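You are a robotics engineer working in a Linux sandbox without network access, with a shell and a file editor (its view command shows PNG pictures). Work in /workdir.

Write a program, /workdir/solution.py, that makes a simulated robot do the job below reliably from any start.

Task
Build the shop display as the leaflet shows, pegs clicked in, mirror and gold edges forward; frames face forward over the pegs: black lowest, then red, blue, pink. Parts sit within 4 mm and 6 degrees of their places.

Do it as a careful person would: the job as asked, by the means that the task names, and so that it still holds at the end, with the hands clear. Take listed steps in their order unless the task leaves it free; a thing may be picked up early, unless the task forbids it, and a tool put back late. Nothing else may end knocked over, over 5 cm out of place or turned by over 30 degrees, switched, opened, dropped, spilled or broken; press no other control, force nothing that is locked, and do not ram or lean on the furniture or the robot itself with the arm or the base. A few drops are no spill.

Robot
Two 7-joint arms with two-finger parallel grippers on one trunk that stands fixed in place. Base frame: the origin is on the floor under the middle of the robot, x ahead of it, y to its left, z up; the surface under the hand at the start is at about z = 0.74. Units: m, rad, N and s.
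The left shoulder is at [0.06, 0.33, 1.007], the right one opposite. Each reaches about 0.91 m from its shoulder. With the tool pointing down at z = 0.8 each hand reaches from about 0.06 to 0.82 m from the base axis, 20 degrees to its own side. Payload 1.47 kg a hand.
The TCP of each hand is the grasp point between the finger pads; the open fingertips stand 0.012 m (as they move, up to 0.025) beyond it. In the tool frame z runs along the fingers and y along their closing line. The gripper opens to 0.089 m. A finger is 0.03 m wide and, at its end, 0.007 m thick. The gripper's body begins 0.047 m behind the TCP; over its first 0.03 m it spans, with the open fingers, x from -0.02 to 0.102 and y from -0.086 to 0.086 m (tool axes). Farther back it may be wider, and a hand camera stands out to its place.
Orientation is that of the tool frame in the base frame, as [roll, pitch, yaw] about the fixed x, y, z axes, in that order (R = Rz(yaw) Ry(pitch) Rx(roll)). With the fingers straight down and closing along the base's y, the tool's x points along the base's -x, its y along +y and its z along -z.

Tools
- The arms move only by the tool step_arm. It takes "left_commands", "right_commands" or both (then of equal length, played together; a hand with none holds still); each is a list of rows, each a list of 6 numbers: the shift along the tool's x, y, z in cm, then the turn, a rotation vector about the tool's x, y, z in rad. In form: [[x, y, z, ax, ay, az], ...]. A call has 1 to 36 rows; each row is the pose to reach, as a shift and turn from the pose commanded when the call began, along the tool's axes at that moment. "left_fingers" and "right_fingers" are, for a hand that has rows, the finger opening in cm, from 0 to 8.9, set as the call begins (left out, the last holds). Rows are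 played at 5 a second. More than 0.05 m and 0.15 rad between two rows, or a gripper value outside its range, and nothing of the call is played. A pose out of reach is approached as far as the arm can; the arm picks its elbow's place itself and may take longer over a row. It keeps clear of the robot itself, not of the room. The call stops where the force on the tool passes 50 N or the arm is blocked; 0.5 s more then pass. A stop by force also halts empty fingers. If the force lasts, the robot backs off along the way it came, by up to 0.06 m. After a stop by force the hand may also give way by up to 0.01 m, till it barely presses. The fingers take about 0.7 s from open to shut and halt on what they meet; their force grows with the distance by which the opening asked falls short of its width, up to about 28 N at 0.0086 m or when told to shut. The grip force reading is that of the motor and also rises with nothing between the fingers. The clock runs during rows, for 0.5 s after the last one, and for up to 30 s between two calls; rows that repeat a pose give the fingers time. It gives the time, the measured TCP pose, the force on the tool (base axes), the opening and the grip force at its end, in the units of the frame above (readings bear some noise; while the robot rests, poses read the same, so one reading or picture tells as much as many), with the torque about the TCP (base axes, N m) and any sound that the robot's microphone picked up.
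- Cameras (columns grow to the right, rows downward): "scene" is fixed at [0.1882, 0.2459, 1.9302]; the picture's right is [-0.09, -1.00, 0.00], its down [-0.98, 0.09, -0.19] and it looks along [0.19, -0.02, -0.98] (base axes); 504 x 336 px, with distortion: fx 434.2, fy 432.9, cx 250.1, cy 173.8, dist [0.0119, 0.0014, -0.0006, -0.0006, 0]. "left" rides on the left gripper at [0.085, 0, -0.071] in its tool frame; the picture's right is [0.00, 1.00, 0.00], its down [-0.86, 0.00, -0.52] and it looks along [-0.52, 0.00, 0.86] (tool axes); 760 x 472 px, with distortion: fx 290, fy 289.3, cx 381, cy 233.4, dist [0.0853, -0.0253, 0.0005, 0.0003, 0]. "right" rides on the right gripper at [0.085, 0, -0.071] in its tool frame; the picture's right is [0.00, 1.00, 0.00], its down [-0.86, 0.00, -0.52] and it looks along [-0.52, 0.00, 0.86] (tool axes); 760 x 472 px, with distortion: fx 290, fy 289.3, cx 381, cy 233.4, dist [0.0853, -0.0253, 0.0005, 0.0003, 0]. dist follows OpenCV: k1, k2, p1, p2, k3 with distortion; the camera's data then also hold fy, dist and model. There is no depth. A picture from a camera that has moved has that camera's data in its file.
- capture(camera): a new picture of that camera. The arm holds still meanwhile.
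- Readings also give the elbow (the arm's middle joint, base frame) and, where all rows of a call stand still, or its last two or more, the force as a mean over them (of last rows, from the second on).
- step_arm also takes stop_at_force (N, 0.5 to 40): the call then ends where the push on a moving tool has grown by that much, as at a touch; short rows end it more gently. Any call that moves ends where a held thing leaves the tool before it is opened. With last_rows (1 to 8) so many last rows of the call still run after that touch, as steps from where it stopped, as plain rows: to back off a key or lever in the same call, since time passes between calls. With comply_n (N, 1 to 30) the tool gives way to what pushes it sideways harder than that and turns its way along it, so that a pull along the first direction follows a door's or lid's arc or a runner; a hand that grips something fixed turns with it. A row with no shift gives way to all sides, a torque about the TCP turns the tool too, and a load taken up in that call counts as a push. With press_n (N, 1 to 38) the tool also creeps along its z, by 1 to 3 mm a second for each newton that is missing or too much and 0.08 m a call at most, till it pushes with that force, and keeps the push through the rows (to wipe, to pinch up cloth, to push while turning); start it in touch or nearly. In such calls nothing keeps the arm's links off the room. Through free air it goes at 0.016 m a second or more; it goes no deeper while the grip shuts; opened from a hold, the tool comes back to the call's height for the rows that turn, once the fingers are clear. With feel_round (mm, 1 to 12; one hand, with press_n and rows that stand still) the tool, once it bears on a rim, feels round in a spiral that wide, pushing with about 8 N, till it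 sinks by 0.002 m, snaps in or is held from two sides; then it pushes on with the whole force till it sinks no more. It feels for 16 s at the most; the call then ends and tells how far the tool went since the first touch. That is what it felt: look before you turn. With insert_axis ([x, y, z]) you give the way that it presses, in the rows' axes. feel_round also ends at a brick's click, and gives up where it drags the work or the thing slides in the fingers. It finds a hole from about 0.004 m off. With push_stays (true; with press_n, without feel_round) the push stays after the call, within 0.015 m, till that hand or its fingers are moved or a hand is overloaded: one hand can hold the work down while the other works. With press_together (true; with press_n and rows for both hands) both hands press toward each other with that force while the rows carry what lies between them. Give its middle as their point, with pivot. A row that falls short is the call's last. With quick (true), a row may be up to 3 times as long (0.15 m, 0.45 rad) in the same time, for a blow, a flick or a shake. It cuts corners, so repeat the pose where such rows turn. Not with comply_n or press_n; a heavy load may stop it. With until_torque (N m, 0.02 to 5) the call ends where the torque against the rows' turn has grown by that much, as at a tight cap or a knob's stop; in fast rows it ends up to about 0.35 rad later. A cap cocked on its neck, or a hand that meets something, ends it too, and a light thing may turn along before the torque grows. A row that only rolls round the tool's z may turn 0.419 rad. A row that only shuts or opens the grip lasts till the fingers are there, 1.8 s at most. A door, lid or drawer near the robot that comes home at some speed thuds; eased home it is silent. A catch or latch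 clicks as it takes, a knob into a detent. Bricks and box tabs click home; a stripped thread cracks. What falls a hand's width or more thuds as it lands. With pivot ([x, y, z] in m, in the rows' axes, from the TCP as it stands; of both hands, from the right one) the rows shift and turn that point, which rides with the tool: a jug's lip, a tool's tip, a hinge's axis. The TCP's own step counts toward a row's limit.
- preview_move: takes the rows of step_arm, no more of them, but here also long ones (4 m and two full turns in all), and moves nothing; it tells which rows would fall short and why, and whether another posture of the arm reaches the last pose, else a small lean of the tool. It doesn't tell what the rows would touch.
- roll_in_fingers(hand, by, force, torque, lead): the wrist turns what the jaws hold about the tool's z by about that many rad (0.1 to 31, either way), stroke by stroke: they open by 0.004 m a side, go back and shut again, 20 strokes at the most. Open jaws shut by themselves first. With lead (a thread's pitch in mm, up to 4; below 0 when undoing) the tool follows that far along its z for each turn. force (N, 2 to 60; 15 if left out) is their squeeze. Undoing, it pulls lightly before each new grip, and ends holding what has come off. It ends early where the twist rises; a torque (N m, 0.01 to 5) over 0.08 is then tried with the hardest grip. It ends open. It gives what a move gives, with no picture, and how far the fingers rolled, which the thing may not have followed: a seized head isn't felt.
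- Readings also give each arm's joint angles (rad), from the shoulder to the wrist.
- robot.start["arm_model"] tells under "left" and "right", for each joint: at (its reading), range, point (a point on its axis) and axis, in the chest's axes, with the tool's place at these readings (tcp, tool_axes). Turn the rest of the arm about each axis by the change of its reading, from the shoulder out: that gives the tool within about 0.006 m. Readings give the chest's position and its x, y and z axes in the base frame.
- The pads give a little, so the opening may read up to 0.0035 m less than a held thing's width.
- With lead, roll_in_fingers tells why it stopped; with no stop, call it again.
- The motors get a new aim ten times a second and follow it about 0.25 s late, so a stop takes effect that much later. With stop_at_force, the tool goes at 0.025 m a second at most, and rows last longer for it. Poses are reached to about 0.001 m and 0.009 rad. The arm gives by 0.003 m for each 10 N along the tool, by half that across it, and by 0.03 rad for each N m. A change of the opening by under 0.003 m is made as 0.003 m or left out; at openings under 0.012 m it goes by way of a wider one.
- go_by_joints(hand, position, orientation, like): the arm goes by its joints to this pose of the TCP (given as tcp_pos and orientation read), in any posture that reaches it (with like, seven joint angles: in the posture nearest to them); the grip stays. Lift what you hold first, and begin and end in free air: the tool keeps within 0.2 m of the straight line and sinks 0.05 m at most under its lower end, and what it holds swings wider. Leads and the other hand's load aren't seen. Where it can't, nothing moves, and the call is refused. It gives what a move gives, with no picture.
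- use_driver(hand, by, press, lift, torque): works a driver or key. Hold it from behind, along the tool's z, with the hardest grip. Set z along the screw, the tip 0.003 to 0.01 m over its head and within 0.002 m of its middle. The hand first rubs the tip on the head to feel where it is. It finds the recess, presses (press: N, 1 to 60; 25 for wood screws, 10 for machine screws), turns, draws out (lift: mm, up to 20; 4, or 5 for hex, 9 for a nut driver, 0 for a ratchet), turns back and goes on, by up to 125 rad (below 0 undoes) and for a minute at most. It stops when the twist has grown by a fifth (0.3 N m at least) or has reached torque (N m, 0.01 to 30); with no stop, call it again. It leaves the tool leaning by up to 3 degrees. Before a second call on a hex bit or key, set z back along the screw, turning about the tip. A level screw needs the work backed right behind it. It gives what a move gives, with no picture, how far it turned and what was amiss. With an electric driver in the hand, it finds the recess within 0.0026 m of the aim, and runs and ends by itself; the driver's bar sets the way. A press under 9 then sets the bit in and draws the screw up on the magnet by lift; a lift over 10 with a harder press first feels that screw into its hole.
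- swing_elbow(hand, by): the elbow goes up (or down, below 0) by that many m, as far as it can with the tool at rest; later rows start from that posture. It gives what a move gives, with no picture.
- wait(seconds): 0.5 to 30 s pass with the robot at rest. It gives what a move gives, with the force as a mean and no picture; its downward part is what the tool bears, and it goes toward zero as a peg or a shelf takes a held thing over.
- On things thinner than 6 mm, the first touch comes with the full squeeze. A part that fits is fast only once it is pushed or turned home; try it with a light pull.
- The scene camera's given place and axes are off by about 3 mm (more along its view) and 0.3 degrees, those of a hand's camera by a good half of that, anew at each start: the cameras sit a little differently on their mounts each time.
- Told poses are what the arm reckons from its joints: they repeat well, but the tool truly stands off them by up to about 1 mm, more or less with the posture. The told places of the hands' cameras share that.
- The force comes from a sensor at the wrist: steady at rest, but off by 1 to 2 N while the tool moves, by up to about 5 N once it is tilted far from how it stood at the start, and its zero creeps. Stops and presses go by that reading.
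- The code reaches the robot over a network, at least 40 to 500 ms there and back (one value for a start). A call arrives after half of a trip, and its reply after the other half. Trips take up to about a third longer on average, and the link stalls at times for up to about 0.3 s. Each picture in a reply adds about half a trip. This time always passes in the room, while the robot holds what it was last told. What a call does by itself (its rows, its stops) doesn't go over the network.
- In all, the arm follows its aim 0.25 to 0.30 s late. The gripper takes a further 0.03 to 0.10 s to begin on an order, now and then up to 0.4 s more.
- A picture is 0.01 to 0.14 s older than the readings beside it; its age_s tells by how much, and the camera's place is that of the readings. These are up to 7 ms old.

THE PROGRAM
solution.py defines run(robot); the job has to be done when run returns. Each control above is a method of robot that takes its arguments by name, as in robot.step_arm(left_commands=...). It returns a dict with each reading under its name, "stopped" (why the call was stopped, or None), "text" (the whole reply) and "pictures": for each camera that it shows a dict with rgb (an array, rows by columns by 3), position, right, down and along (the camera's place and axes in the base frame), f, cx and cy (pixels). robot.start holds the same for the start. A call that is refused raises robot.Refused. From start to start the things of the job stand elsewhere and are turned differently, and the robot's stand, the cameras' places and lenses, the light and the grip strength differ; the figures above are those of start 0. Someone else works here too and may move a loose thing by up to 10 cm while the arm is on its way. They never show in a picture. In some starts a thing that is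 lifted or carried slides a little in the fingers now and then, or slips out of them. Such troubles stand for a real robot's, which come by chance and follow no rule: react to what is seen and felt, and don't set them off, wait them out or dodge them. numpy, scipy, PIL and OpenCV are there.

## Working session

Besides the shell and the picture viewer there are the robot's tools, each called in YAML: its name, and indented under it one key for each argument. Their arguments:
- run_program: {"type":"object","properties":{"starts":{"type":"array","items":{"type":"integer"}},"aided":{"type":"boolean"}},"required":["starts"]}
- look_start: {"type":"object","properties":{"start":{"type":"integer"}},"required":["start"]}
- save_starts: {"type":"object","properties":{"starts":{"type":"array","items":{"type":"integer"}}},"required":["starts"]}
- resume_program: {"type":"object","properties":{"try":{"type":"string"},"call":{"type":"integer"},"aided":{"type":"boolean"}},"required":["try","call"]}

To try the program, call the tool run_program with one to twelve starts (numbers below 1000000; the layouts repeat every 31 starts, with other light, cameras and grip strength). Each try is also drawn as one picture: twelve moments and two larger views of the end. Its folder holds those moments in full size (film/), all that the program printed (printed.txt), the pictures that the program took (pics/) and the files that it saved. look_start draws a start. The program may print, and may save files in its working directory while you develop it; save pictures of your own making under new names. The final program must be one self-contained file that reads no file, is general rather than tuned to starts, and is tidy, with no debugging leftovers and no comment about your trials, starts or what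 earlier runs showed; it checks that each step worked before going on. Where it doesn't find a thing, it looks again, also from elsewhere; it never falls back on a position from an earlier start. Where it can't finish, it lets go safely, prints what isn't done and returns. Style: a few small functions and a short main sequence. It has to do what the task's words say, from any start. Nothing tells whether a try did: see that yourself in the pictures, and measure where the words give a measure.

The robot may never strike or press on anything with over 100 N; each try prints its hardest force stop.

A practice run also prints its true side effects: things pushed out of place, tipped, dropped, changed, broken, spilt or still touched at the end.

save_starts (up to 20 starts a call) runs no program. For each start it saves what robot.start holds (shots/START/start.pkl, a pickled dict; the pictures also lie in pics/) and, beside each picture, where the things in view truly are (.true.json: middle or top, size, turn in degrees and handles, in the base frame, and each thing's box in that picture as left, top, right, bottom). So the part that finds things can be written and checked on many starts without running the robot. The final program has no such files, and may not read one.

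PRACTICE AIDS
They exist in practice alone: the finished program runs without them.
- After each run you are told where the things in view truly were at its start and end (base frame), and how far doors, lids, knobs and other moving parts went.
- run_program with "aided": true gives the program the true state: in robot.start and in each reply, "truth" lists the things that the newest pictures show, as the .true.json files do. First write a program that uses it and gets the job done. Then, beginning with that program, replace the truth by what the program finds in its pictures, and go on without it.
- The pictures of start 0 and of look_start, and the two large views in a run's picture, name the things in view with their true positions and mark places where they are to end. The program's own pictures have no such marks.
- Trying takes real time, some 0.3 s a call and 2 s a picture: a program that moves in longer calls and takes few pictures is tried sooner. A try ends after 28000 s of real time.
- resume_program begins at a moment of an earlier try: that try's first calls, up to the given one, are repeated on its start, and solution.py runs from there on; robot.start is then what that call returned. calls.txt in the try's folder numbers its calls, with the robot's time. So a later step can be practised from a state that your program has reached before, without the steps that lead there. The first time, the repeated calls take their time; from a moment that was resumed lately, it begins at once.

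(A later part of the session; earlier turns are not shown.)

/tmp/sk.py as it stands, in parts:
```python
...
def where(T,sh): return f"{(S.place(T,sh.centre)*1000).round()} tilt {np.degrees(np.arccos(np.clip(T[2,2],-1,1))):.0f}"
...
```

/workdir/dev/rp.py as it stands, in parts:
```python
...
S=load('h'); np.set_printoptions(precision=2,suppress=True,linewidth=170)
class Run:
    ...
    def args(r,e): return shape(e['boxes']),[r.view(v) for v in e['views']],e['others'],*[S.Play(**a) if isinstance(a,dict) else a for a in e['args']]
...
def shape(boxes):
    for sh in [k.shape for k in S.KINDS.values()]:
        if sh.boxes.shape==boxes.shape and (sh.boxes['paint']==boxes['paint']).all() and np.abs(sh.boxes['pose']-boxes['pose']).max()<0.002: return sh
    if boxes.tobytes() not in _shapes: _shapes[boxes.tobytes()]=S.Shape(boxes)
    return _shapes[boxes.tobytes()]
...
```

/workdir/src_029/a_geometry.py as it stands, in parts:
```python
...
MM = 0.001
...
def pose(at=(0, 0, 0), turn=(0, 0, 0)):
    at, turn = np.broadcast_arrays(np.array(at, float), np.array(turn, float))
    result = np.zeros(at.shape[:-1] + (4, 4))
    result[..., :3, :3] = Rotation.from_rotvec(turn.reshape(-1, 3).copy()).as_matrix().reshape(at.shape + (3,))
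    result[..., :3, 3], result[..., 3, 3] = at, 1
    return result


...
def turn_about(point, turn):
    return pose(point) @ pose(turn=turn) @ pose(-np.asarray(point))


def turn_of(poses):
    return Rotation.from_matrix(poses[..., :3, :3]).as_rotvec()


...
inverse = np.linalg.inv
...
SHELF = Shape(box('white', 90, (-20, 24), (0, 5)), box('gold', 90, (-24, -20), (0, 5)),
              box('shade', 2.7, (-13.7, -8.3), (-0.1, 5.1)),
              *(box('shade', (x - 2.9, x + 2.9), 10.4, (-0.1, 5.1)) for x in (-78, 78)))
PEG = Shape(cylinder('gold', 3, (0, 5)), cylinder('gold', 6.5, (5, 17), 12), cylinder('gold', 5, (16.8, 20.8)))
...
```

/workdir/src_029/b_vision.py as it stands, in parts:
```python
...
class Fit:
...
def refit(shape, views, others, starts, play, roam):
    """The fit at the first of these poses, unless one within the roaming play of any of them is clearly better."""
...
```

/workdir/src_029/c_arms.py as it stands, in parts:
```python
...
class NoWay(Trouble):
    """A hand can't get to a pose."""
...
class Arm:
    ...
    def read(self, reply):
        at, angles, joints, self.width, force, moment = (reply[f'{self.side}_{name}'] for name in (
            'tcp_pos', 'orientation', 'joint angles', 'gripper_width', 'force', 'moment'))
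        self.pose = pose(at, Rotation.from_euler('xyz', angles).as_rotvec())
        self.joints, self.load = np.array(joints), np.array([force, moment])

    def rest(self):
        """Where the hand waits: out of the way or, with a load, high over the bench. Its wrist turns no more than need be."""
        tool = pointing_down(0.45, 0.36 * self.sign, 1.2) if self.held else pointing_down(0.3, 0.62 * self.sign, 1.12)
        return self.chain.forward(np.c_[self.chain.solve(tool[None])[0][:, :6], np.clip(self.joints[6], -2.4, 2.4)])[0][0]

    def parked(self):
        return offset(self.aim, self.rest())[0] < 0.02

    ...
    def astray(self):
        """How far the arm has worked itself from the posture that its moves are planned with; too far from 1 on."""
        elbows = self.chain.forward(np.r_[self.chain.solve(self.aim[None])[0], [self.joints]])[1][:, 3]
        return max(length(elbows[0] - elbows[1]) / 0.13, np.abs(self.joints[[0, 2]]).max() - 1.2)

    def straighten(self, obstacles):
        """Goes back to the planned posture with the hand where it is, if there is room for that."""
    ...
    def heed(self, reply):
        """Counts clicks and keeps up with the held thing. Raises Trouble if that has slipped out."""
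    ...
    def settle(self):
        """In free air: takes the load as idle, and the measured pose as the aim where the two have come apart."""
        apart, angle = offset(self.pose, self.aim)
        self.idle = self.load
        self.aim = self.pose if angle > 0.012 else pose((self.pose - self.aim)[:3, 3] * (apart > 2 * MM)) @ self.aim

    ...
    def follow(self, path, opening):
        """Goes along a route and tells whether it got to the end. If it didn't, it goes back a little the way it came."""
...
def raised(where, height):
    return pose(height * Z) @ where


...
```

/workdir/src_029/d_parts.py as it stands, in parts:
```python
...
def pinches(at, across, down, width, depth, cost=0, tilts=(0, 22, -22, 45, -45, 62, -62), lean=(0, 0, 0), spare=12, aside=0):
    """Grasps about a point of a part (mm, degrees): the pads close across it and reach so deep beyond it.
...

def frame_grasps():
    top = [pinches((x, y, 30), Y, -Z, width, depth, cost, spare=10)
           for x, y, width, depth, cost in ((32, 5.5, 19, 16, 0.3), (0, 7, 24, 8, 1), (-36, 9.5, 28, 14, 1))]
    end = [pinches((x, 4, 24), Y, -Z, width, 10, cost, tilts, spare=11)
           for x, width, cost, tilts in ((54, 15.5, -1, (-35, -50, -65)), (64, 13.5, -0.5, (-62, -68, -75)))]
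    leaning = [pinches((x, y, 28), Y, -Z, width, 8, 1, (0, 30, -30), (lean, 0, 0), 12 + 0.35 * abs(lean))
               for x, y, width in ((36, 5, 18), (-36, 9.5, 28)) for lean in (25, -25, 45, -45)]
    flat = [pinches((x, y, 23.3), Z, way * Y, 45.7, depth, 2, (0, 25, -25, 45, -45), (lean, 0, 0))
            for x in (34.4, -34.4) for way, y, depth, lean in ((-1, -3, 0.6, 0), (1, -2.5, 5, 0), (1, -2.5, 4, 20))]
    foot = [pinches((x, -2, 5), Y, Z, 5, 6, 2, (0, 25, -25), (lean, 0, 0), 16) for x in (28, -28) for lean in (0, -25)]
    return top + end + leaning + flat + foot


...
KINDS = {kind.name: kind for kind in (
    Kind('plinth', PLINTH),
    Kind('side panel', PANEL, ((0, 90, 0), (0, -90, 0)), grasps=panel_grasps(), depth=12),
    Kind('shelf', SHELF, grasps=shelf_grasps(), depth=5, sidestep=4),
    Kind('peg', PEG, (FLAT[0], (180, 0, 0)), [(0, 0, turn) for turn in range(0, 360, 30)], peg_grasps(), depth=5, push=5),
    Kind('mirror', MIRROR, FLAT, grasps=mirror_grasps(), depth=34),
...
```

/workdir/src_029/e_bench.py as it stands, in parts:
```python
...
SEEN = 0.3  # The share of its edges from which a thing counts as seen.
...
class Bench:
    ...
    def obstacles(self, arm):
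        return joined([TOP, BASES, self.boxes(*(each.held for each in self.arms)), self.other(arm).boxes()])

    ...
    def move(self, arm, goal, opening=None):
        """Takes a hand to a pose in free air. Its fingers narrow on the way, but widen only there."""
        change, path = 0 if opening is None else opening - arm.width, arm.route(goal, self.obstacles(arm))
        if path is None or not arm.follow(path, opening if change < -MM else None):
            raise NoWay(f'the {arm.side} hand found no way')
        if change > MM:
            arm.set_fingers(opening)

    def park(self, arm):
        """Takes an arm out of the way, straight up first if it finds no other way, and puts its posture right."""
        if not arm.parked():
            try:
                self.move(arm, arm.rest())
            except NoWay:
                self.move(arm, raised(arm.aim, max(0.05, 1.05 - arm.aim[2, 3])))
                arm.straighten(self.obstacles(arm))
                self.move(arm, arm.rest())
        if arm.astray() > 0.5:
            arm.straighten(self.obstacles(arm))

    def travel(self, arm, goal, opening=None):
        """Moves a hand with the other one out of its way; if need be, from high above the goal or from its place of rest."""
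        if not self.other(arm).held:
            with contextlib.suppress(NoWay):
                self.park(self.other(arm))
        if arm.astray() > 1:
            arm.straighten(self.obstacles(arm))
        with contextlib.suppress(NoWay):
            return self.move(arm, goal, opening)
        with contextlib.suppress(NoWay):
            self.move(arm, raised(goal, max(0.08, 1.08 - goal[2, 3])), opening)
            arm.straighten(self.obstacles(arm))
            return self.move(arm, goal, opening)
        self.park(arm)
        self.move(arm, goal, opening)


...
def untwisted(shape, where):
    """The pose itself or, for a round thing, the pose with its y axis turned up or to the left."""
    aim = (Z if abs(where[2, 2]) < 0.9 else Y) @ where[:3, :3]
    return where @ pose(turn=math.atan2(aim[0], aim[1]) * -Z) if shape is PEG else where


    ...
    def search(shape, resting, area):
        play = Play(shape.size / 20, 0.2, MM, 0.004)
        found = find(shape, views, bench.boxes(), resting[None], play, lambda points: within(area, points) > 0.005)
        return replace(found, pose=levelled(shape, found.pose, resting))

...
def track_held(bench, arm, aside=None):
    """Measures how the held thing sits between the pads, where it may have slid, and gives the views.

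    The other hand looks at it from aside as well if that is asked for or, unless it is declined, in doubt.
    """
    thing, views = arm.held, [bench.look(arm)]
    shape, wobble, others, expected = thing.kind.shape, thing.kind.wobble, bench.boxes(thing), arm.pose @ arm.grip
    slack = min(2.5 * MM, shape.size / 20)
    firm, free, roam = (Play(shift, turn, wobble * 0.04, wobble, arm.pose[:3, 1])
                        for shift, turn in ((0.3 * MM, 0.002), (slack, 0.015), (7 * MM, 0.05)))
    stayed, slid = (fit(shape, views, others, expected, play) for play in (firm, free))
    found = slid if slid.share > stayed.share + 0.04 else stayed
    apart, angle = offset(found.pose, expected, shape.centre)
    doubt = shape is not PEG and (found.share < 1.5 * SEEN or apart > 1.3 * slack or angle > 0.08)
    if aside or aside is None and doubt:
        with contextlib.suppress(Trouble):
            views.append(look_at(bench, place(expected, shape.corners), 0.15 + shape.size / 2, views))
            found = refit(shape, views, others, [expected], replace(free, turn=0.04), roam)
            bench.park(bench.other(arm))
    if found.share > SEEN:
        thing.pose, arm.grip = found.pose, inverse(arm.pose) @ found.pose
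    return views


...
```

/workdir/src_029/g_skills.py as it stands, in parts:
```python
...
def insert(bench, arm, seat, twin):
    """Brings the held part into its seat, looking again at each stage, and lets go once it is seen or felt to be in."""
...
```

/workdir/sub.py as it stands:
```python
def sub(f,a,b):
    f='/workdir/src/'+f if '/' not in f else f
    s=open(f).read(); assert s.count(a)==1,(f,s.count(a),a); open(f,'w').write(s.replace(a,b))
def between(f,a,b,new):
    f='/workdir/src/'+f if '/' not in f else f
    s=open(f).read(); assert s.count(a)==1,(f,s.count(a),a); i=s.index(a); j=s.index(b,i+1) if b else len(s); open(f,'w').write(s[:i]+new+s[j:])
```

View /workdir/view/a.png

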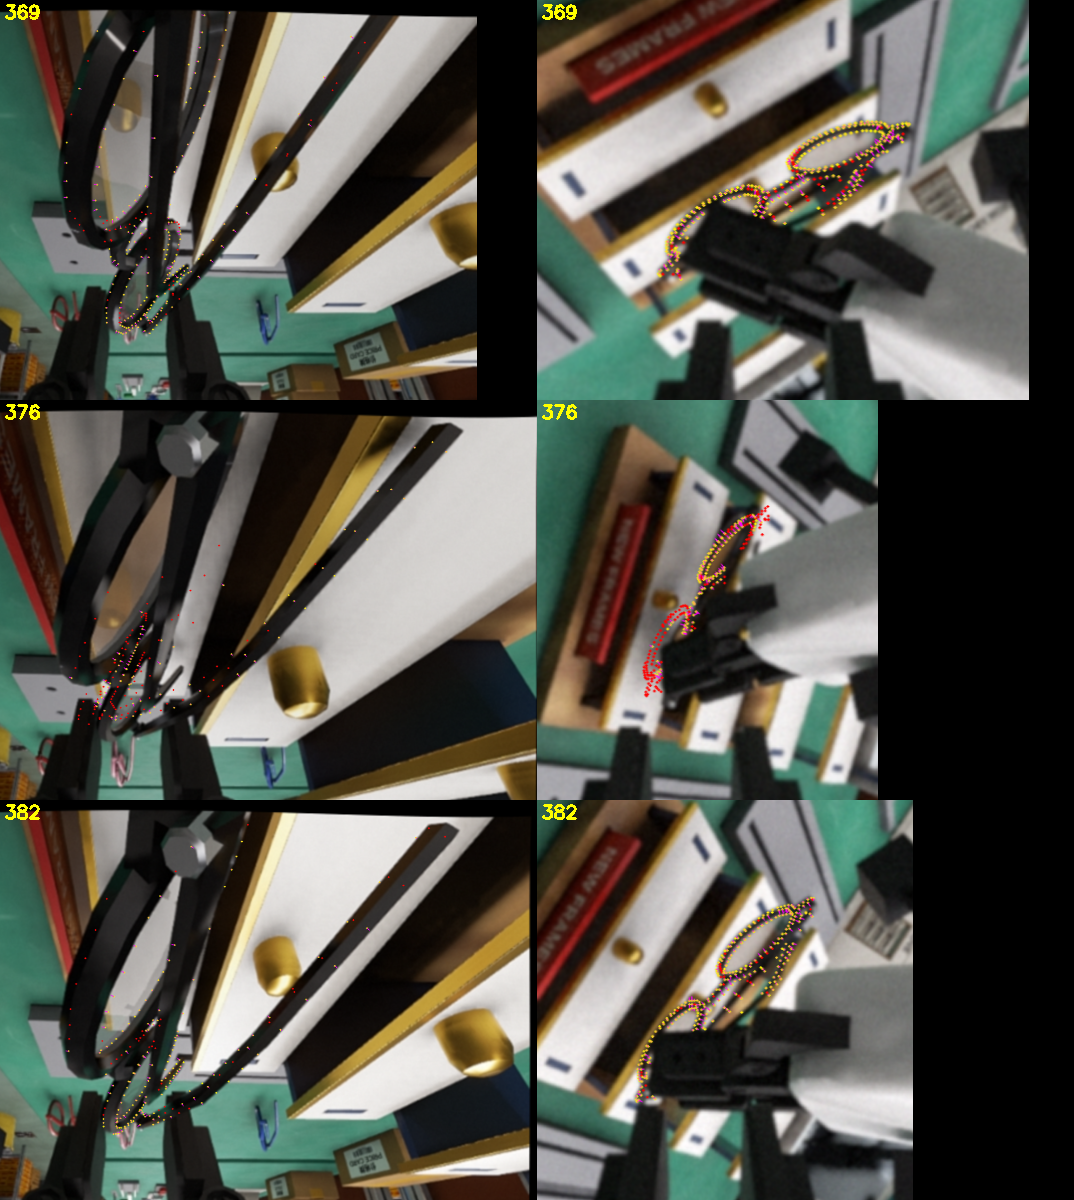

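```bash
cd /workdir && cat > dev/widths.py <<'E'
import re,glob,collections
rows=collections.defaultdict(list)
for f in sorted(glob.glob('runs/02[3-9]_start*/log.txt')):
    L=open(f).read().split('\n'); g=None
    for i,l in enumerate(L):
        m=re.search(r'take_hold (\w+ frame)@\S+ \S+ \S+ (\w+) grasp (at\(.*?\)) (z\(.*?\)).* w(\d+)( lean)?',l)
        if m: g=m
        if 'close_on' in l and 'frame' in l and g:
            w=re.search(r' w(\d+\.\d)',L[i+1]); F=re.search(r'F\((.*?)\)',L[i+1])
            if not w: continue
            # next in-hand fit share
            sh=next((re.search(r'fit share (\S+)',x)[1] for x in L[i:i+40] if 'fit share' in x),'?')
            rows[(g[3],g[5],bool(g[6]))].append((float(w[1]),f.split('/')[1].replace('start',''),sh,g[4] if g[6] else ''))
            g=None
for k,v in rows.items():
    print(k,len(v)); 
    v=sorted(v); print('   ',[(a,b,c,d) if k[2] else (a,c) for a,b,c,d in (v if len(v)<25 else v[:5]+v[-8:])])
E
python dev/widths.py
```

```text
('at(54 4 24)', '16', False) 78
    [(15.8, '0.69'), (15.9, '0.52'), (16.0, '0.25'), (16.0, '0.41'), (16.0, '0.70'), (16.7, '0.57'), (16.7, '0.08'), (16.8, '0.52'), (16.8, '0.46'), (16.8, '0.38'), (16.8, '0.53'), (16.9, '0.28'), (17.3, '0.54')]
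('at(64 4 24)', '14', False) 33
    [(13.2, '0.65'), (13.2, '0.56'), (13.2, '0.66'), (13.2, '0.71'), (13.2, '0.70'), (13.6, '0.64'), (13.7, '0.65'), (13.7, '0.63'), (13.7, '0.63'), (13.7, '0.70'), (13.7, '0.38'), (14.0, '0.09'), (14.1, '0.68')]
('at(36 5 28)', '18', True) 8
    [(18.4, '028_47', '0.52', 'z(0.00 0.42 -0.91)'), (18.4, '029_47', '0.55', 'z(0.00 0.42 -0.91)'), (19.6, '024_14', '0.21', 'z(-0.50 0.37 -0.78)'), (20.3, '024_3', '0.19', 'z(-0.50 0.37 -0.78)'), (20.4, '026_6', '0.22', 'z(-0.50 0.37 -0.78)'), (21.1, '024_4', '0.22', 'z(-0.50 0.61 -0.61)'), (24.8, '026_26', '0.10', 'z(0.50 -0.61 -0.61)'), (24.8, '029_57', '0.11', 'z(0.50 -0.61 -0.61)')]
('at(0 7 30)', '24', False) 7
    [(23.6, '0.00'), (23.9, '0.63'), (23.9, '0.65'), (24.0, '0.54'), (24.1, '0.76'), (24.4, '0.65'), (24.5, '0.68')]
('at(32 6 30)', '19', False) 20
    [(19.5, '0.55'), (19.6, '0.49'), (19.6, '0.65'), (19.6, '0.60'), (19.6, '0.48'), (19.7, '0.39'), (19.7, '0.47'), (19.7, '0.53'), (19.7, '0.56'), (19.9, '0.52'), (20.0, '0.40'), (20.0, '0.55'), (20.0, '0.43'), (20.0, '0.47'), (20.0, '0.51'), (20.0, '0.53'), (20.2, '0.53'), (20.2, '0.58'), (20.4, '0.17'), (20.5, '0.59')]
('at(-34 -3 23)', '46', False) 3
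    [(46.7, '0.53'), (46.8, '0.39'), (46.9, '0.47')]
('at(34 -3 23)', '46', False) 1
    [(46.9, '0.28')]
('at(-34 -2 23)', '46', False) 1
    [(46.7, '0.46')]
('at(-28 -2 5)', '5', True) 1
    [(7.1, '029_57', '0.38', 'z(-0.00 0.42 0.91)')]
('at(-36 10 30)', '28', False) 1
    [(26.4, '0.23')]
```

```bash
cd /workdir && for r in 024_start14 024_start3 026_start6 024_start4 026_start26 029_start47; do echo == $r; n=$(grep -n "take_hold.*frame.*lean" runs/$r/log.txt | cut -d: -f1 | tail -1); sed -n "$n,+130p" runs/$r/log.txt | grep "take_hold\|close_on\|est-true\|TROUBLE\|bring\|fingers=0" | grep -v "yaw.*tilt 0.0 |" | cut -c1-190 | head -12; done
```

```text
== 024_start14
   935 #429  take_hold black frame@(842 77 763) right grasp at(36 5 28) z(-0.50 0.37 -0.78) x(0.87 0.21 -0.45) w18 lean
   952 #435   close_on right black frame@(843 76 763)
   953 #436    step r n=2 fingers=0.0 -> (820.4 41.5 788.1) F(0.2 -0.2 2.2) w19.6 
   971 #442    =  (530 240 829) yaw -82.3 tilt 16.2 | est-true (1.8 -2.7 -5.0) yaw -84.0 tilt 21
   976 #444    =  (539 246 808) yaw -90.4 tilt 3.8 | est-true (1.3 0.1 -4.8) yaw -91.0 tilt 9
   983 #446    =  (542 244 789) yaw -89.8 tilt 1.5 | est-true (1.3 0.1 -4.8) yaw -91.0 tilt 7
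   987 #449    = 0 (545 243 788) yaw -93.8 tilt 1.4 | est-true (0.9 -1.2 0.8) yaw -94.0 tilt 0
  1002 #453    = 0 (545 245 787) yaw -93.9 tilt 1.1 | est-true (1.2 0.7 0.3) yaw -94.0 tilt 0
  1002 #453   TROUBLE the black frame does not sit right
  1002 #453 bring seat black frame (0 -86 47)
  1002 #453  take_hold black frame@(555 244 810) left grasp at(54 4 24) z(-0.57 0.00 -0.82) x(-0.82 0.00 0.57) w16
  1016 #457    =  (545 244 787) yaw -94.0 tilt 1.1 | est-true (0.6 -0.1 0.3) yaw -94.0 tilt 0
== 024_start3
  1075 #450  take_hold blue frame@(862 -95 763) right grasp at(36 5 28) z(-0.50 0.37 -0.78) x(0.87 0.21 -0.45) w18 lean
  1090 #456    =  (855 -93 740) yaw -96.6 tilt 0.1 | est-true (1.9 1.5 0.1) yaw -97.0 tilt 0
  1090 #456   close_on right blue frame@(865 -94 763)
  1092 #457    step r n=2 fingers=0.0 -> (846.7 -133.1 788.1) F(0.9 0.2 3.5) w20.3 
  1108 #463    =  (599 117 890) yaw -87.1 tilt 17.1 | est-true (0.8 0.3 -0.1) yaw -86.0 tilt 19
  1113 #465    =  (609 119 864) yaw -92.0 tilt 1.9 | est-true (0.9 -0.9 0.5) yaw -92.0 tilt 2
  1120 #467    =  (611 120 844) yaw -93.4 tilt 0.3 | est-true (1.2 -0.4 0.4) yaw -94.0 tilt 1
  1135 #473    = 1 (611 120 845) yaw -94.2 tilt 0.4 | est-true (1.0 -0.2 1.9) yaw -94.0 tilt 0
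  1135 #473 bring seat pink frame (0 64 131)
  1135 #473  take_hold pink frame@(581 -206 763) right grasp at(64 4 24) z(-0.97 0.00 -0.26) x(-0.26 0.00 0.97) w14
  1144 #477   close_on right pink frame@(581 -207 763)
  1146 #478    step r n=2 fingers=0.0 -> (556.9 -274.5 773.8) F(1.8 -0.2 -0.1) w13.3 
== 026_start6
   878 #324  take_hold black frame@(353 138 791) left grasp at(36 5 28) z(-0.50 0.37 -0.78) x(0.87 0.21 -0.45) w18 lean
   887 #326    =  (330 149 787) yaw -116.0 tilt 60.5 | est-true (0.1 1.0 -1.2) yaw -117.0 tilt 62
   890 #328    =  (329 147 788) yaw -116.5 tilt 60.6 | est-true (-0.8 -1.1 -1.1) yaw -117.0 tilt 62
   891 #329   close_on left black frame@(351 136 791)
   893 #330    step l n=2 fingers=0.0 -> (346.2 93.8 815.2) F(0.4 0.3 4.8) w20.4 
   909 #336    =  (327 200 829) yaw -89.7 tilt 0.2 | est-true (6.4 -0.9 -3.7) yaw -83.0 tilt 21
   911 #338    =  (325 199 808) yaw -90.2 tilt 0.4 | est-true (6.8 -1.5 -3.1) yaw -83.0 tilt 22
   916 #340    =  (325 201 788) yaw -90.3 tilt 0.4 | est-true (6.8 -1.0 -3.0) yaw -83.0 tilt 22
   927 #345    = 0 (325 201 788) yaw -90.3 tilt 0.4 | est-true (57.8 1.0 52.0) yaw -84.0 tilt 124
   940 #349    = 0 (325 201 788) yaw -90.3 tilt 0.4 | est-true (57.8 1.0 52.0) yaw -84.0 tilt 124
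   940 #349   TROUBLE the black frame does not sit right
== 024_start4
  1306 #533  take_hold pink frame@(397 235 895) left grasp at(36 5 28) z(-0.50 0.61 -0.61) x(0.87 0.35 -0.35) w18 lean
  1320 #537    =  (406 235 871) yaw 91.0 tilt 0.4 | est-true (-0.9 -0.0 0.7) yaw 91.0 tilt 0
  1323 #539    =  (406 237 871) yaw 90.6 tilt 0.4 | est-true (-0.6 1.5 0.7) yaw 91.0 tilt 0
  1323 #539   close_on left pink frame@(397 236 895)
  1325 #540    step l n=2 fingers=0.0 -> (415.6 275.7 917.2) F(2.6 -0.8 6.6) w21.1 
  1348 #547    =  (597 -48 782) yaw -149.3 tilt 16.6 | est-true (4.6 -1.6 1.8) yaw -150.0 tilt 26
  1358 #552 bring seat pink frame (0 64 131)
  1358 #552  take_hold pink frame@(596 -64 763) left grasp at(64 4 24) z(-0.97 0.00 -0.26) x(-0.26 0.00 0.97) w14
  1370 #556    =  (590 -56 740) yaw -156.6 tilt 0.1 | est-true (-0.6 -1.7 0.1) yaw -157.0 tilt 0
  1370 #556   close_on left pink frame@(594 -65 763)
  1372 #557    step l n=2 fingers=0.0 -> (525.8 -88.7 774.7) F(0.1 0.0 1.7) w13.2 
  1398 #564    =  (410 234 913) yaw 94.2 tilt 2.4 | est-true (-1.2 1.9 1.7) yaw 94.0 tilt 3
== 026_start26
   562 #225  take_hold black frame@(865 134 763) left grasp at(36 5 28) z(0.50 -0.61 -0.61) x(-0.87 -0.35 -0.35) w18 lean
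   584 #230    =  (876 138 740) yaw 92.8 tilt 0.1 | est-true (-0.8 2.1 -0.0) yaw 93.0 tilt 0
   587 #232    =  (876 137 741) yaw 92.8 tilt 0.2 | est-true (-0.9 1.4 1.4) yaw 93.0 tilt 0
   587 #232   close_on left black frame@(867 137 764)
   590 #233    step l n=2 fingers=0.0 -> (856.4 167.8 790.0) F(-1.9 0.9 7.4) w24.8 
   600 #238    TROUBLE the black frame slipped out of the fingers
   608 #242   =  0.56 (758 273 744) yaw 175.1 tilt 89.0 | est-true (-0.9 -0.7 0.1) yaw 175.0 tilt 90
   621 #246   =  0.56 (759 274 746) yaw 175.4 tilt 90.0 | est-true (-0.2 0.0 1.5) yaw 175.0 tilt 90
   621 #246 bring seat black frame (0 -86 47)
   621 #246   TROUBLE the hands can not get at the black frame
   621 #246 bring seat black frame (0 -86 47)
   621 #246   TROUBLE the hands can not get at the black frame
== 029_start47
  1241 #494  take_hold blue frame@(823 -199 763) right grasp at(36 5 28) z(0.00 0.42 -0.91) x(-1.00 0.00 -0.00) w18 lean
  1253 #499   close_on right blue frame@(824 -199 763)
  1256 #500    step r n=2 fingers=0.0 -> (830.6 -236.9 783.9) F(0.3 -1.1 2.8) w18.4 
  1264 #503    =  (650 -328 774) yaw 112.9 tilt 0.2 | est-true (-2.0 1.5 -1.8) yaw 113.0 tilt 1
  1272 #508 bring seat blue frame (0 14 103)
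  1272 #508  take_hold blue frame@(641 -333 763) right grasp at(54 4 24) z(-0.57 0.00 -0.82) x(0.82 0.00 -0.57) w16
  1285 #513   close_on right blue frame@(641 -334 763)
  1287 #514    step r n=2 fingers=0.0 -> (626.0 -276.0 782.8) F(0.1 -0.2 0.0) w16.0 
  1307 #520    =  (673 157 885) yaw -99.7 tilt 1.7 | est-true (0.7 -0.9 -0.1) yaw -100.0 tilt 2
  1309 #522    =  (672 156 864) yaw -100.6 tilt 0.4 | est-true (1.2 -1.0 -0.2) yaw -101.0 tilt 0
  1325 #527    =  (672 158 843) yaw -101.1 tilt 0.5 | est-true (1.5 -0.3 0.0) yaw -101.0 tilt 0
  1330 #530    =  (674 155 884) yaw -101.1 tilt 0.8 | est-true (1.7 -1.0 -0.5) yaw -101.0 tilt 1
```

```bash
cd /workdir && cat > dev/t57c.py <<'E'
from rp import *
import sys
for name in sys.argv[1:]:
    r=Run(name)
    for e in r.ev:
        if e['kind']!='refit' or len(e['views'])!=2: continue
        a=e['args']
        if not (isinstance(a[2],dict) and abs(a[2]['shift']-0.007)<1e-6): continue
        share=e['result']['matched']/(e['result']['expected']+4)
        if share>0.5: continue
        sh,vs,others,starts,play,roam=r.args(e); ex=starts[0]; old=S.Fit(**e['result'])
        tool=vs[0].camera@S.inverse(S.pose((0.085,0,-0.071))) # rough
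        t=time.time()
        fs=[S.refit(sh,vs,others,[ex@S.turn_about(sh.centre,roll*S.X)],play,roam) for roll in (0.2,-0.2,0.4,-0.4,0.6,-0.6)]
        f=max(fs,key=lambda f:f.worth)
        print(name,e['call'],[k for k,v in S.KINDS.items() if v.shape is sh],round(share,2),round(old.worth,1),'->',round(f.share,2),round(f.worth,1),np.degrees(S.turn_of(S.inverse(ex)@f.pose)),round(time.time()-t,2),flush=True)
E
OMP_NUM_THREADS=1 python dev/t57c.py 029_57 029_47 029_32 029_49 029_50 029_52 029_54 029_55 029_56 029_58 029_59 029_60
```

```text
029_57 369 ['black frame'] 0.15 13.4 -> 0.52 154.3 [33.11  2.22 -0.04] 1.31
029_57 376 ['black frame'] 0.13 8.2 -> 0.45 85.0 [33.21  7.39 -3.31] 1.23
029_57 382 ['black frame'] 0.15 12.5 -> 0.29 42.4 [35.96  0.69 -4.52] 1.31
029_57 389 ['black frame'] 0.19 15.5 -> 0.25 23.8 [30.82  4.73  9.52] 1.13
029_57 395 ['black frame'] 0.27 32.7 -> 0.28 28.6 [21.42  3.22 -2.9 ] 1.21
029_57 402 ['black frame'] 0.27 30.8 -> 0.32 42.8 [31.31  0.68 -1.09] 1.2
029_57 408 ['black frame'] 0.18 12.3 -> 0.29 40.0 [39.71 -4.9  -2.15] 1.26
029_57 415 ['black frame'] 0.21 23.3 -> 0.27 34.2 [-20.58  -0.1    8.3 ] 1.07
029_57 421 ['black frame'] 0.16 11.0 -> 0.25 20.6 [31.83 -4.25  4.63] 0.89
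029_57 428 ['black frame'] 0.24 30.6 -> 0.24 32.2 [10.35 -0.35 -0.24] 0.93
029_57 547 ['blue frame'] 0.47 101.2 -> 0.5 110.1 [ 1.98 -0.02 -0.26] 0.61
029_47 410 ['mirror'] 0.46 24.8 -> 0.43 21.3 [-6.66  0.29  0.2 ] 0.42
029_47 519 ['blue frame'] 0.47 105.2 -> 0.46 105.4 [ 1.13 -0.24  1.05] 0.63
029_47 526 ['blue frame'] 0.48 103.2 -> 0.48 104.3 [-0.67  0.02 -0.06] 0.61
029_49 247 ['peg'] 0.4 24.5 -> 0.45 34.9 [-35.37  -1.17  -0.22] 0.5
029_49 485 ['pink frame'] 0.45 75.8 -> 0.45 75.0 [ 5.74 -0.3   0.01] 0.62
029_49 495 ['pink frame'] 0.44 71.2 -> 0.44 72.5 [ 4.34 -0.66 -1.06] 0.79
029_50 390 ['red frame'] 0.44 96.8 -> 0.46 103.7 [-3.1   0.57  1.26] 0.79
029_50 397 ['red frame'] 0.43 94.3 -> 0.46 113.8 [-2.59 -1.47 -0.3 ] 0.65
029_50 469 ['blue frame'] 0.41 91.1 -> 0.39 79.2 [-2.37  0.62 -0.2 ] 0.65
029_50 517 ['pink frame'] 0.49 118.2 -> 0.47 132.1 [ 6.14 -0.22  0.21] 0.67
029_58 433 ['blue frame'] 0.47 104.4 -> 0.49 110.5 [ 0.45  0.29 -0.07] 0.63
```

```bash
cd /workdir && cat > /tmp/e1.py <<'E'
import sys; sys.path.insert(0,'/workdir')
from sub import sub, between
sub('src/e_bench.py','''    """The pose itself or, for a round thing, the pose with its y axis turned up or to the left."""
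    aim =''','''    """Of the poses that look the same: a shelf's with its top up, a peg's with its y axis up or to the left."""
    if shape is SHELF and where[2, 2] < 0:
        return where @ turn_about(shape.centre, math.pi * Y)
    aim =''')
between('src/e_bench.py','    def park(self, arm):','        if arm.astray() > 1:','''    def park(self, arm, rises=3):
        """Takes an arm out of the way and puts its posture right. While it finds no way, it rises and straightens."""
        try:
            if not arm.parked():
                self.move(arm, arm.rest())
        except NoWay:
            if not rises:
                raise
            self.move(arm, raised(arm.aim, max(0.05, 1.05 - arm.aim[2, 3])))
            arm.straighten(self.obstacles(arm))
            self.park(arm, rises - 1)
        if arm.astray() > 0.5:
            arm.straighten(self.obstacles(arm))

    def travel(self, arm, goal, opening=None):
        """Moves a hand with the other one out of its way; if need be, from high above the goal or from its place of rest."""
        other = self.other(arm)
        try:
            if not other.held:
                self.park(other)
        except NoWay:
            self.park(arm)
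            self.park(other)
''')
sub('src/e_bench.py','''            found = refit(shape, views, others, [expected], replace(free, turn=0.04), roam)
''','''            found = refit(shape, views, others, [expected], replace(free, turn=0.04), roam)
            for roll in (0.2, -0.2, 0.4, -0.4, 0.6, -0.6) if found.share < 1.2 * SEEN and shape is not PEG else ():
                askew = refit(shape, views, others, [expected @ turn_about(shape.centre, roll * X)], replace(free, turn=0.04), roam)
                found = askew if askew.worth > 1.4 * found.worth else found
''')
sub('src/d_parts.py','''def frame_grasps():''','''def unyielding(grasps):
    """The same leaning grasps for a part that stays askew between the pads."""
    grasps['tool'], grasps['leaving'] = grasps['entry'], grasps['taking']
    return grasps


def frame_grasps():''')
sub('src/d_parts.py','''    return top + end + leaning + flat + foot''','''    return top + end + [unyielding(grasps) for grasps in leaning + flat] + foot''')
E
python /tmp/e1.py; cat sub.py; sed -n '/def park/,/^def overview/p' src/e_bench.py
```

```text
def sub(f,a,b):
    f='/workdir/src/'+f if '/' not in f else f
    s=open(f).read(); assert s.count(a)==1,(f,s.count(a),a); open(f,'w').write(s.replace(a,b))
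def between(f,a,b,new):
    f='/workdir/src/'+f if '/' not in f else f
    s=open(f).read(); assert s.count(a)==1,(f,s.count(a),a); i=s.index(a); j=s.index(b,i+1) if b else len(s); open(f,'w').write(s[:i]+new+s[j:])
    def park(self, arm, rises=3):
        """Takes an arm out of the way and puts its posture right. While it finds no way, it rises and straightens."""
        try:
            if not arm.parked():
                self.move(arm, arm.rest())
        except NoWay:
            if not rises:
                raise
            self.move(arm, raised(arm.aim, max(0.05, 1.05 - arm.aim[2, 3])))
            arm.straighten(self.obstacles(arm))
            self.park(arm, rises - 1)
        if arm.astray() > 0.5:
            arm.straighten(self.obstacles(arm))

    def travel(self, arm, goal, opening=None):
        """Moves a hand with the other one out of its way; if need be, from high above the goal or from its place of rest."""
        other = self.other(arm)
        try:
            if not other.held:
                self.park(other)
        except NoWay:
            self.park(arm)
            self.park(other)
        if arm.astray() > 1:
            arm.straighten(self.obstacles(arm))
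        with contextlib.suppress(NoWay):
            return self.move(arm, goal, opening)
        with contextlib.suppress(NoWay):
            self.move(arm, raised(goal, max(0.08, 1.08 - goal[2, 3])), opening)
            arm.straighten(self.obstacles(arm))
            return self.move(arm, goal, opening)
        self.park(arm)
        self.move(arm, goal, opening)


def overview(bench):
```

```bash
cd /workdir && cat > /tmp/e2.py <<'E'
import sys; sys.path.insert(0,'/workdir')
from sub import sub, between
between('d_parts.py',"    leaning = [pinches((x, y, 28)","    foot = [",'''    leaning = [pinches((x, y, 28), Y, -Z, width, 8, 1, (0, 30, -30), (lean, 0, 0), 12 + 0.35 * abs(lean))
               for x, y, width in ((36, 5, 18), (-36, 9.5, 28)) for lean in (25, -25, 45, -45)]
    leaning += [pinches((x, -2.5, 23.3), Z, Y, 45.7, 4, 2, (0, 25, -25, 45, -45), (20, 0, 0)) for x in (34.4, -34.4)]
    flat = [pinches((x, y, 23.3), Z, way * Y, 45.7, depth, 2, (0, 25, -25, 45, -45))
            for x in (34.4, -34.4) for way, y, depth in ((-1, -3, 0.6), (1, -2.5, 5))]
''')
sub('d_parts.py',"return top + end + [unyielding(grasps) for grasps in leaning + flat] + foot","return top + end + [unyielding(grasps) for grasps in leaning] + flat + foot")
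sub('e_bench.py','''        if path is None or not arm.follow(path, opening if change < -MM else None):
            raise NoWay(f'the {arm.side} hand found no way')
''','''        if path is None:
            raise NoWay(f'the {arm.side} hand found no way')
        if not arm.follow(path, opening if change < -MM else None):
            self.other(arm).heed(arm.robot.wait(seconds=0.5))
            self.other(arm).settle()
            raise NoWay(f'the {arm.side} hand was stopped on its way')
''')
E
python /tmp/e2.py; cat dev/dry.py; cat dev/build.sh
```

```text
# dry run: exact kinematics, perception that confirms what is believed
import sys; sys.path.insert(0,'/workdir'); sys.path.insert(0,'/workdir/dev')
L=list(map(int,sys.argv[1:])); sys.argv=['x']; from off import *; import traceback,re
from scipy.spatial.transform import Rotation
class Mock:
    Refused=KeyError
    def __init__(m,B): m.B=B; m.t=0; m.pics=0; m.next_width=None; m.state={a.side:[a.aim.copy(),a.joints.copy(),0.089] for a in B.arms}; m.bear=False
    def reply(m,text=''):
        r=dict(stopped=None,text=text)
        for s,(T,q,w) in m.state.items(): r.update({s+'_tcp_pos':T[:3,3],s+'_orientation':Rotation.from_matrix(T[:3,:3]).as_euler('xyz'),s+'_joint angles':q,s+'_gripper_width':w,s+'_force':np.zeros(3),s+'_moment':np.zeros(3)})
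        return r
    def go_by_joints(m,hand,position,orientation,like): m.state[hand][1]=np.array(like); m.t+=3; LOG.append('go'); return m.reply()
    def step_arm(m,**k):
        text=''
        for a in m.B.arms:
            rows=k.get(a.side+'_commands')
            if rows is None: continue
            st=m.state[a.side]; rows=np.array(rows); P=st[0]@S.pose(rows[:,:3]/100,rows[:,3:]); assert len(rows)<=36
            d,an=S.offset(np.r_[st[0][None],P[:-1]],P); assert d.max()<0.0501 and an.max()<0.1501,(d.max(),an.max())
            Q=a.chain.track(st[1],P); bad=((Q<a.chain.low-0.15-[0,0,0,.4,0,0,.07])|(Q>a.chain.high+0.15+np.eye(7)[6]*.07)).any(1)|(S.offset(a.chain.forward(Q)[0],P)[0]>0.003)
            n=bad.argmax() if bad.any() else len(P)
            if bad.any(): text='out of reach'; LOG.append('REACH'+str(Q[n].round(2))+f'{n}/{len(P)} {S.offset(a.chain.forward(Q)[0],P)[0][n]*1000:.0f}mm '+'>'.join(f.name for f in traceback.extract_stack()[-7:-2]))
            if n: st[0],st[1]=P[n-1],Q[n-1]
            m.t+=n*0.2+0.8
            f=k.get(a.side+'_fingers')
            if f is not None: st[2]=f/100 if f>0 else m.next_width if m.next_width else st[2] if a.held else 0
        return m.reply(text)
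def bear(arm,force,rounds): arm.robot.t+=1.6; arm.clicks+=force>15
S.Arm.bear=bear
LOG=[]
fh=S.find_hole
def find_hole(arm,kind,home,along): S.touch_down(arm,home,0.0075); arm.robot.t+=4; return True
S.find_hole=find_hole
ci=S.click_in
def click_in(arm,top): ci(arm,top); return True
S.click_in=click_in
import warnings; warnings.simplefilter('ignore')
S.glass_side=lambda where,views,others:where
S.measure=lambda bench,thing,guess,views:S.Fit(guess,90,100)
rt=S.Arm.route
def route(arm,goal,obs):
    r=rt(arm,goal,obs)
    if r is None: LOG.append('noroute')
    return r
S.Arm.route=route
def note(name):
    f=getattr(S,name)
    def g(*a):
        t=[x for x in a if isinstance(x,(S.Thing,S.Seat))]; LOG.append(dict(set_aside='ASIDE:',unblock='UNBLOCK:',draw_display='DRAW',put_down='put',hand_over='H',insert='',seek='SEEK:',draw_shelf='DRAG:')[name]+(t[0].kind.name[:3] if t else ''))
        if name=='draw_display': B=a[0]; LOG[-1]+=str(((B.site-B.plinth.pose)[:2,3]*1000).round())+f'{np.degrees(S.turn_of(B.site@S.inverse(B.plinth.pose))[2]):.0f}'
        return f(*a)
    setattr(S,name,g)
for n in 'set_aside unblock draw_display put_down hand_over insert draw_shelf'.split(): note(n)
co=S.close_on
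def close_on(arm,thing,grasp):
    arm.robot.next_width=grasp['width']
    try: co(arm,thing,grasp)
    finally: arm.robot.next_width=None
S.close_on=close_on
def look(B,arm): arm.robot.pics+=1; return types.SimpleNamespace(camera=arm.pose@arm.mount)
S.Bench.look=look; S.overview=lambda B:[]; S.survey=lambda B,v:None
S.refit=lambda shape,views,others,starts,play,roam:S.Fit(starts[0],90,100); S.fit=lambda shape,views,others,start,play,**k:S.Fit(start,90,100)
def seek(B,t):
    sp=S.free_spots(B,t,t.kind.resting[0],B.boxes(t),50); t.pose=sp[np.argmin(sp[:,0,3]+abs(sp[:,1,3]))]; t.lost=False; LOG.append('SEEK:'+t.kind.name[:3])
S.seek=seek; S.print=lambda *a:LOG.append('['+' '.join(map(str,a))+']')
Bench=S.Bench
for s in L:
    S.Bench=Bench; B=scene(s); m=Mock(B); LOG.clear(); t0=time.time()
    for a in B.arms: a.robot=m
    class F:
        park=Bench.park
        def __new__(c,r): return B
    S.Bench=F
    try: S.run(m)
    except Exception: traceback.print_exc()
    line=' '.join(LOG).replace('the hands can not get at the','noget').replace('there is no way to put the','noput')
    for _ in range(3): line=re.sub(r'((?:\S+ ){1,12}?)\1+',lambda m:m[1]+'*'+str(len(m[0])//len(m[1]))+' ',line)
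    print(f'{s:2d}',line.replace('[the display is built]','OK')[:600],f'robot {m.t:.0f}s pics {m.pics} cpu {time.time()-t0:.0f}s',flush=True)
#!/bin/bash
# build.sh [limit]  -> dev build ; build.sh final -> final build
cd /workdir
if [ "$1" = final ]; then cat src/*.py > solution.py; else
{ cat src/*.py; echo; echo "_LIMIT, _ONLY, _DROPS = ${1:-2500}, [$2], [$3]"; echo "_WRAP = '$(cat dev/wrap.txt)'"; cat dev/trace.py; } > solution.py; fi
python -m py_compile solution.py && wc -l solution.py
```

```bash
cd /workdir && OMP_NUM_THREADS=1 timeout 570 python dev/dry.py 3 12 14 16 26 0 5 27 28 29
```

```text
 3 ASIDE:peg put sid *2 ASIDE:peg put DRAW[-124.  -27.]1 she *4 H peg go H peg put go H peg *2 mir noroute go hea nam bla red blu pin go OK robot 856s pics 126 cpu 179s
12 sid *2 DRAW[-51.  -3.]-0 she *4 go H peg go *2 H peg put *2 H peg go H peg mir hea nam bla go red blu pin go *2 OK robot 854s pics 124 cpu 125s
14 ASIDE:peg put sid *2 ASIDE:peg go put DRAW[-75.   8.]2 she *4 go H peg *3 put H peg go mir hea nam go bla red noroute *2 blu pin go OK robot 909s pics 126 cpu 163s
```

```bash
cd /workdir && OMP_NUM_THREADS=1 timeout 570 python dev/dry.py 26 16
```

```text
26 sid *2 she *4 go H peg put H peg *2 go H peg go mir hea nam put bla red blu go pin go *2 OK robot 828s pics 121 cpu 79s
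16 UNBLOCK:she DRAG:she [noget shelf] sid *2 UNBLOCK:she DRAG:she [noget shelf] DRAW[-69. -28.]4 ASIDE:peg put UNBLOCK:she DRAG:she [noget shelf] *2 DRAW[-133.  -19.]-0 UNBLOCK:she DRAG:she [noget shelf] she *3 UNBLOCK:she DRAG:she *2 go H peg go put *2 H peg *3 go mir go hea go nam bla red blu pin go OK robot 918s pics 129 cpu 188s
```

```bash
cd /workdir && dev/build.sh 2500 && cp -r src src_030
```

```text
2235 solution.py
```

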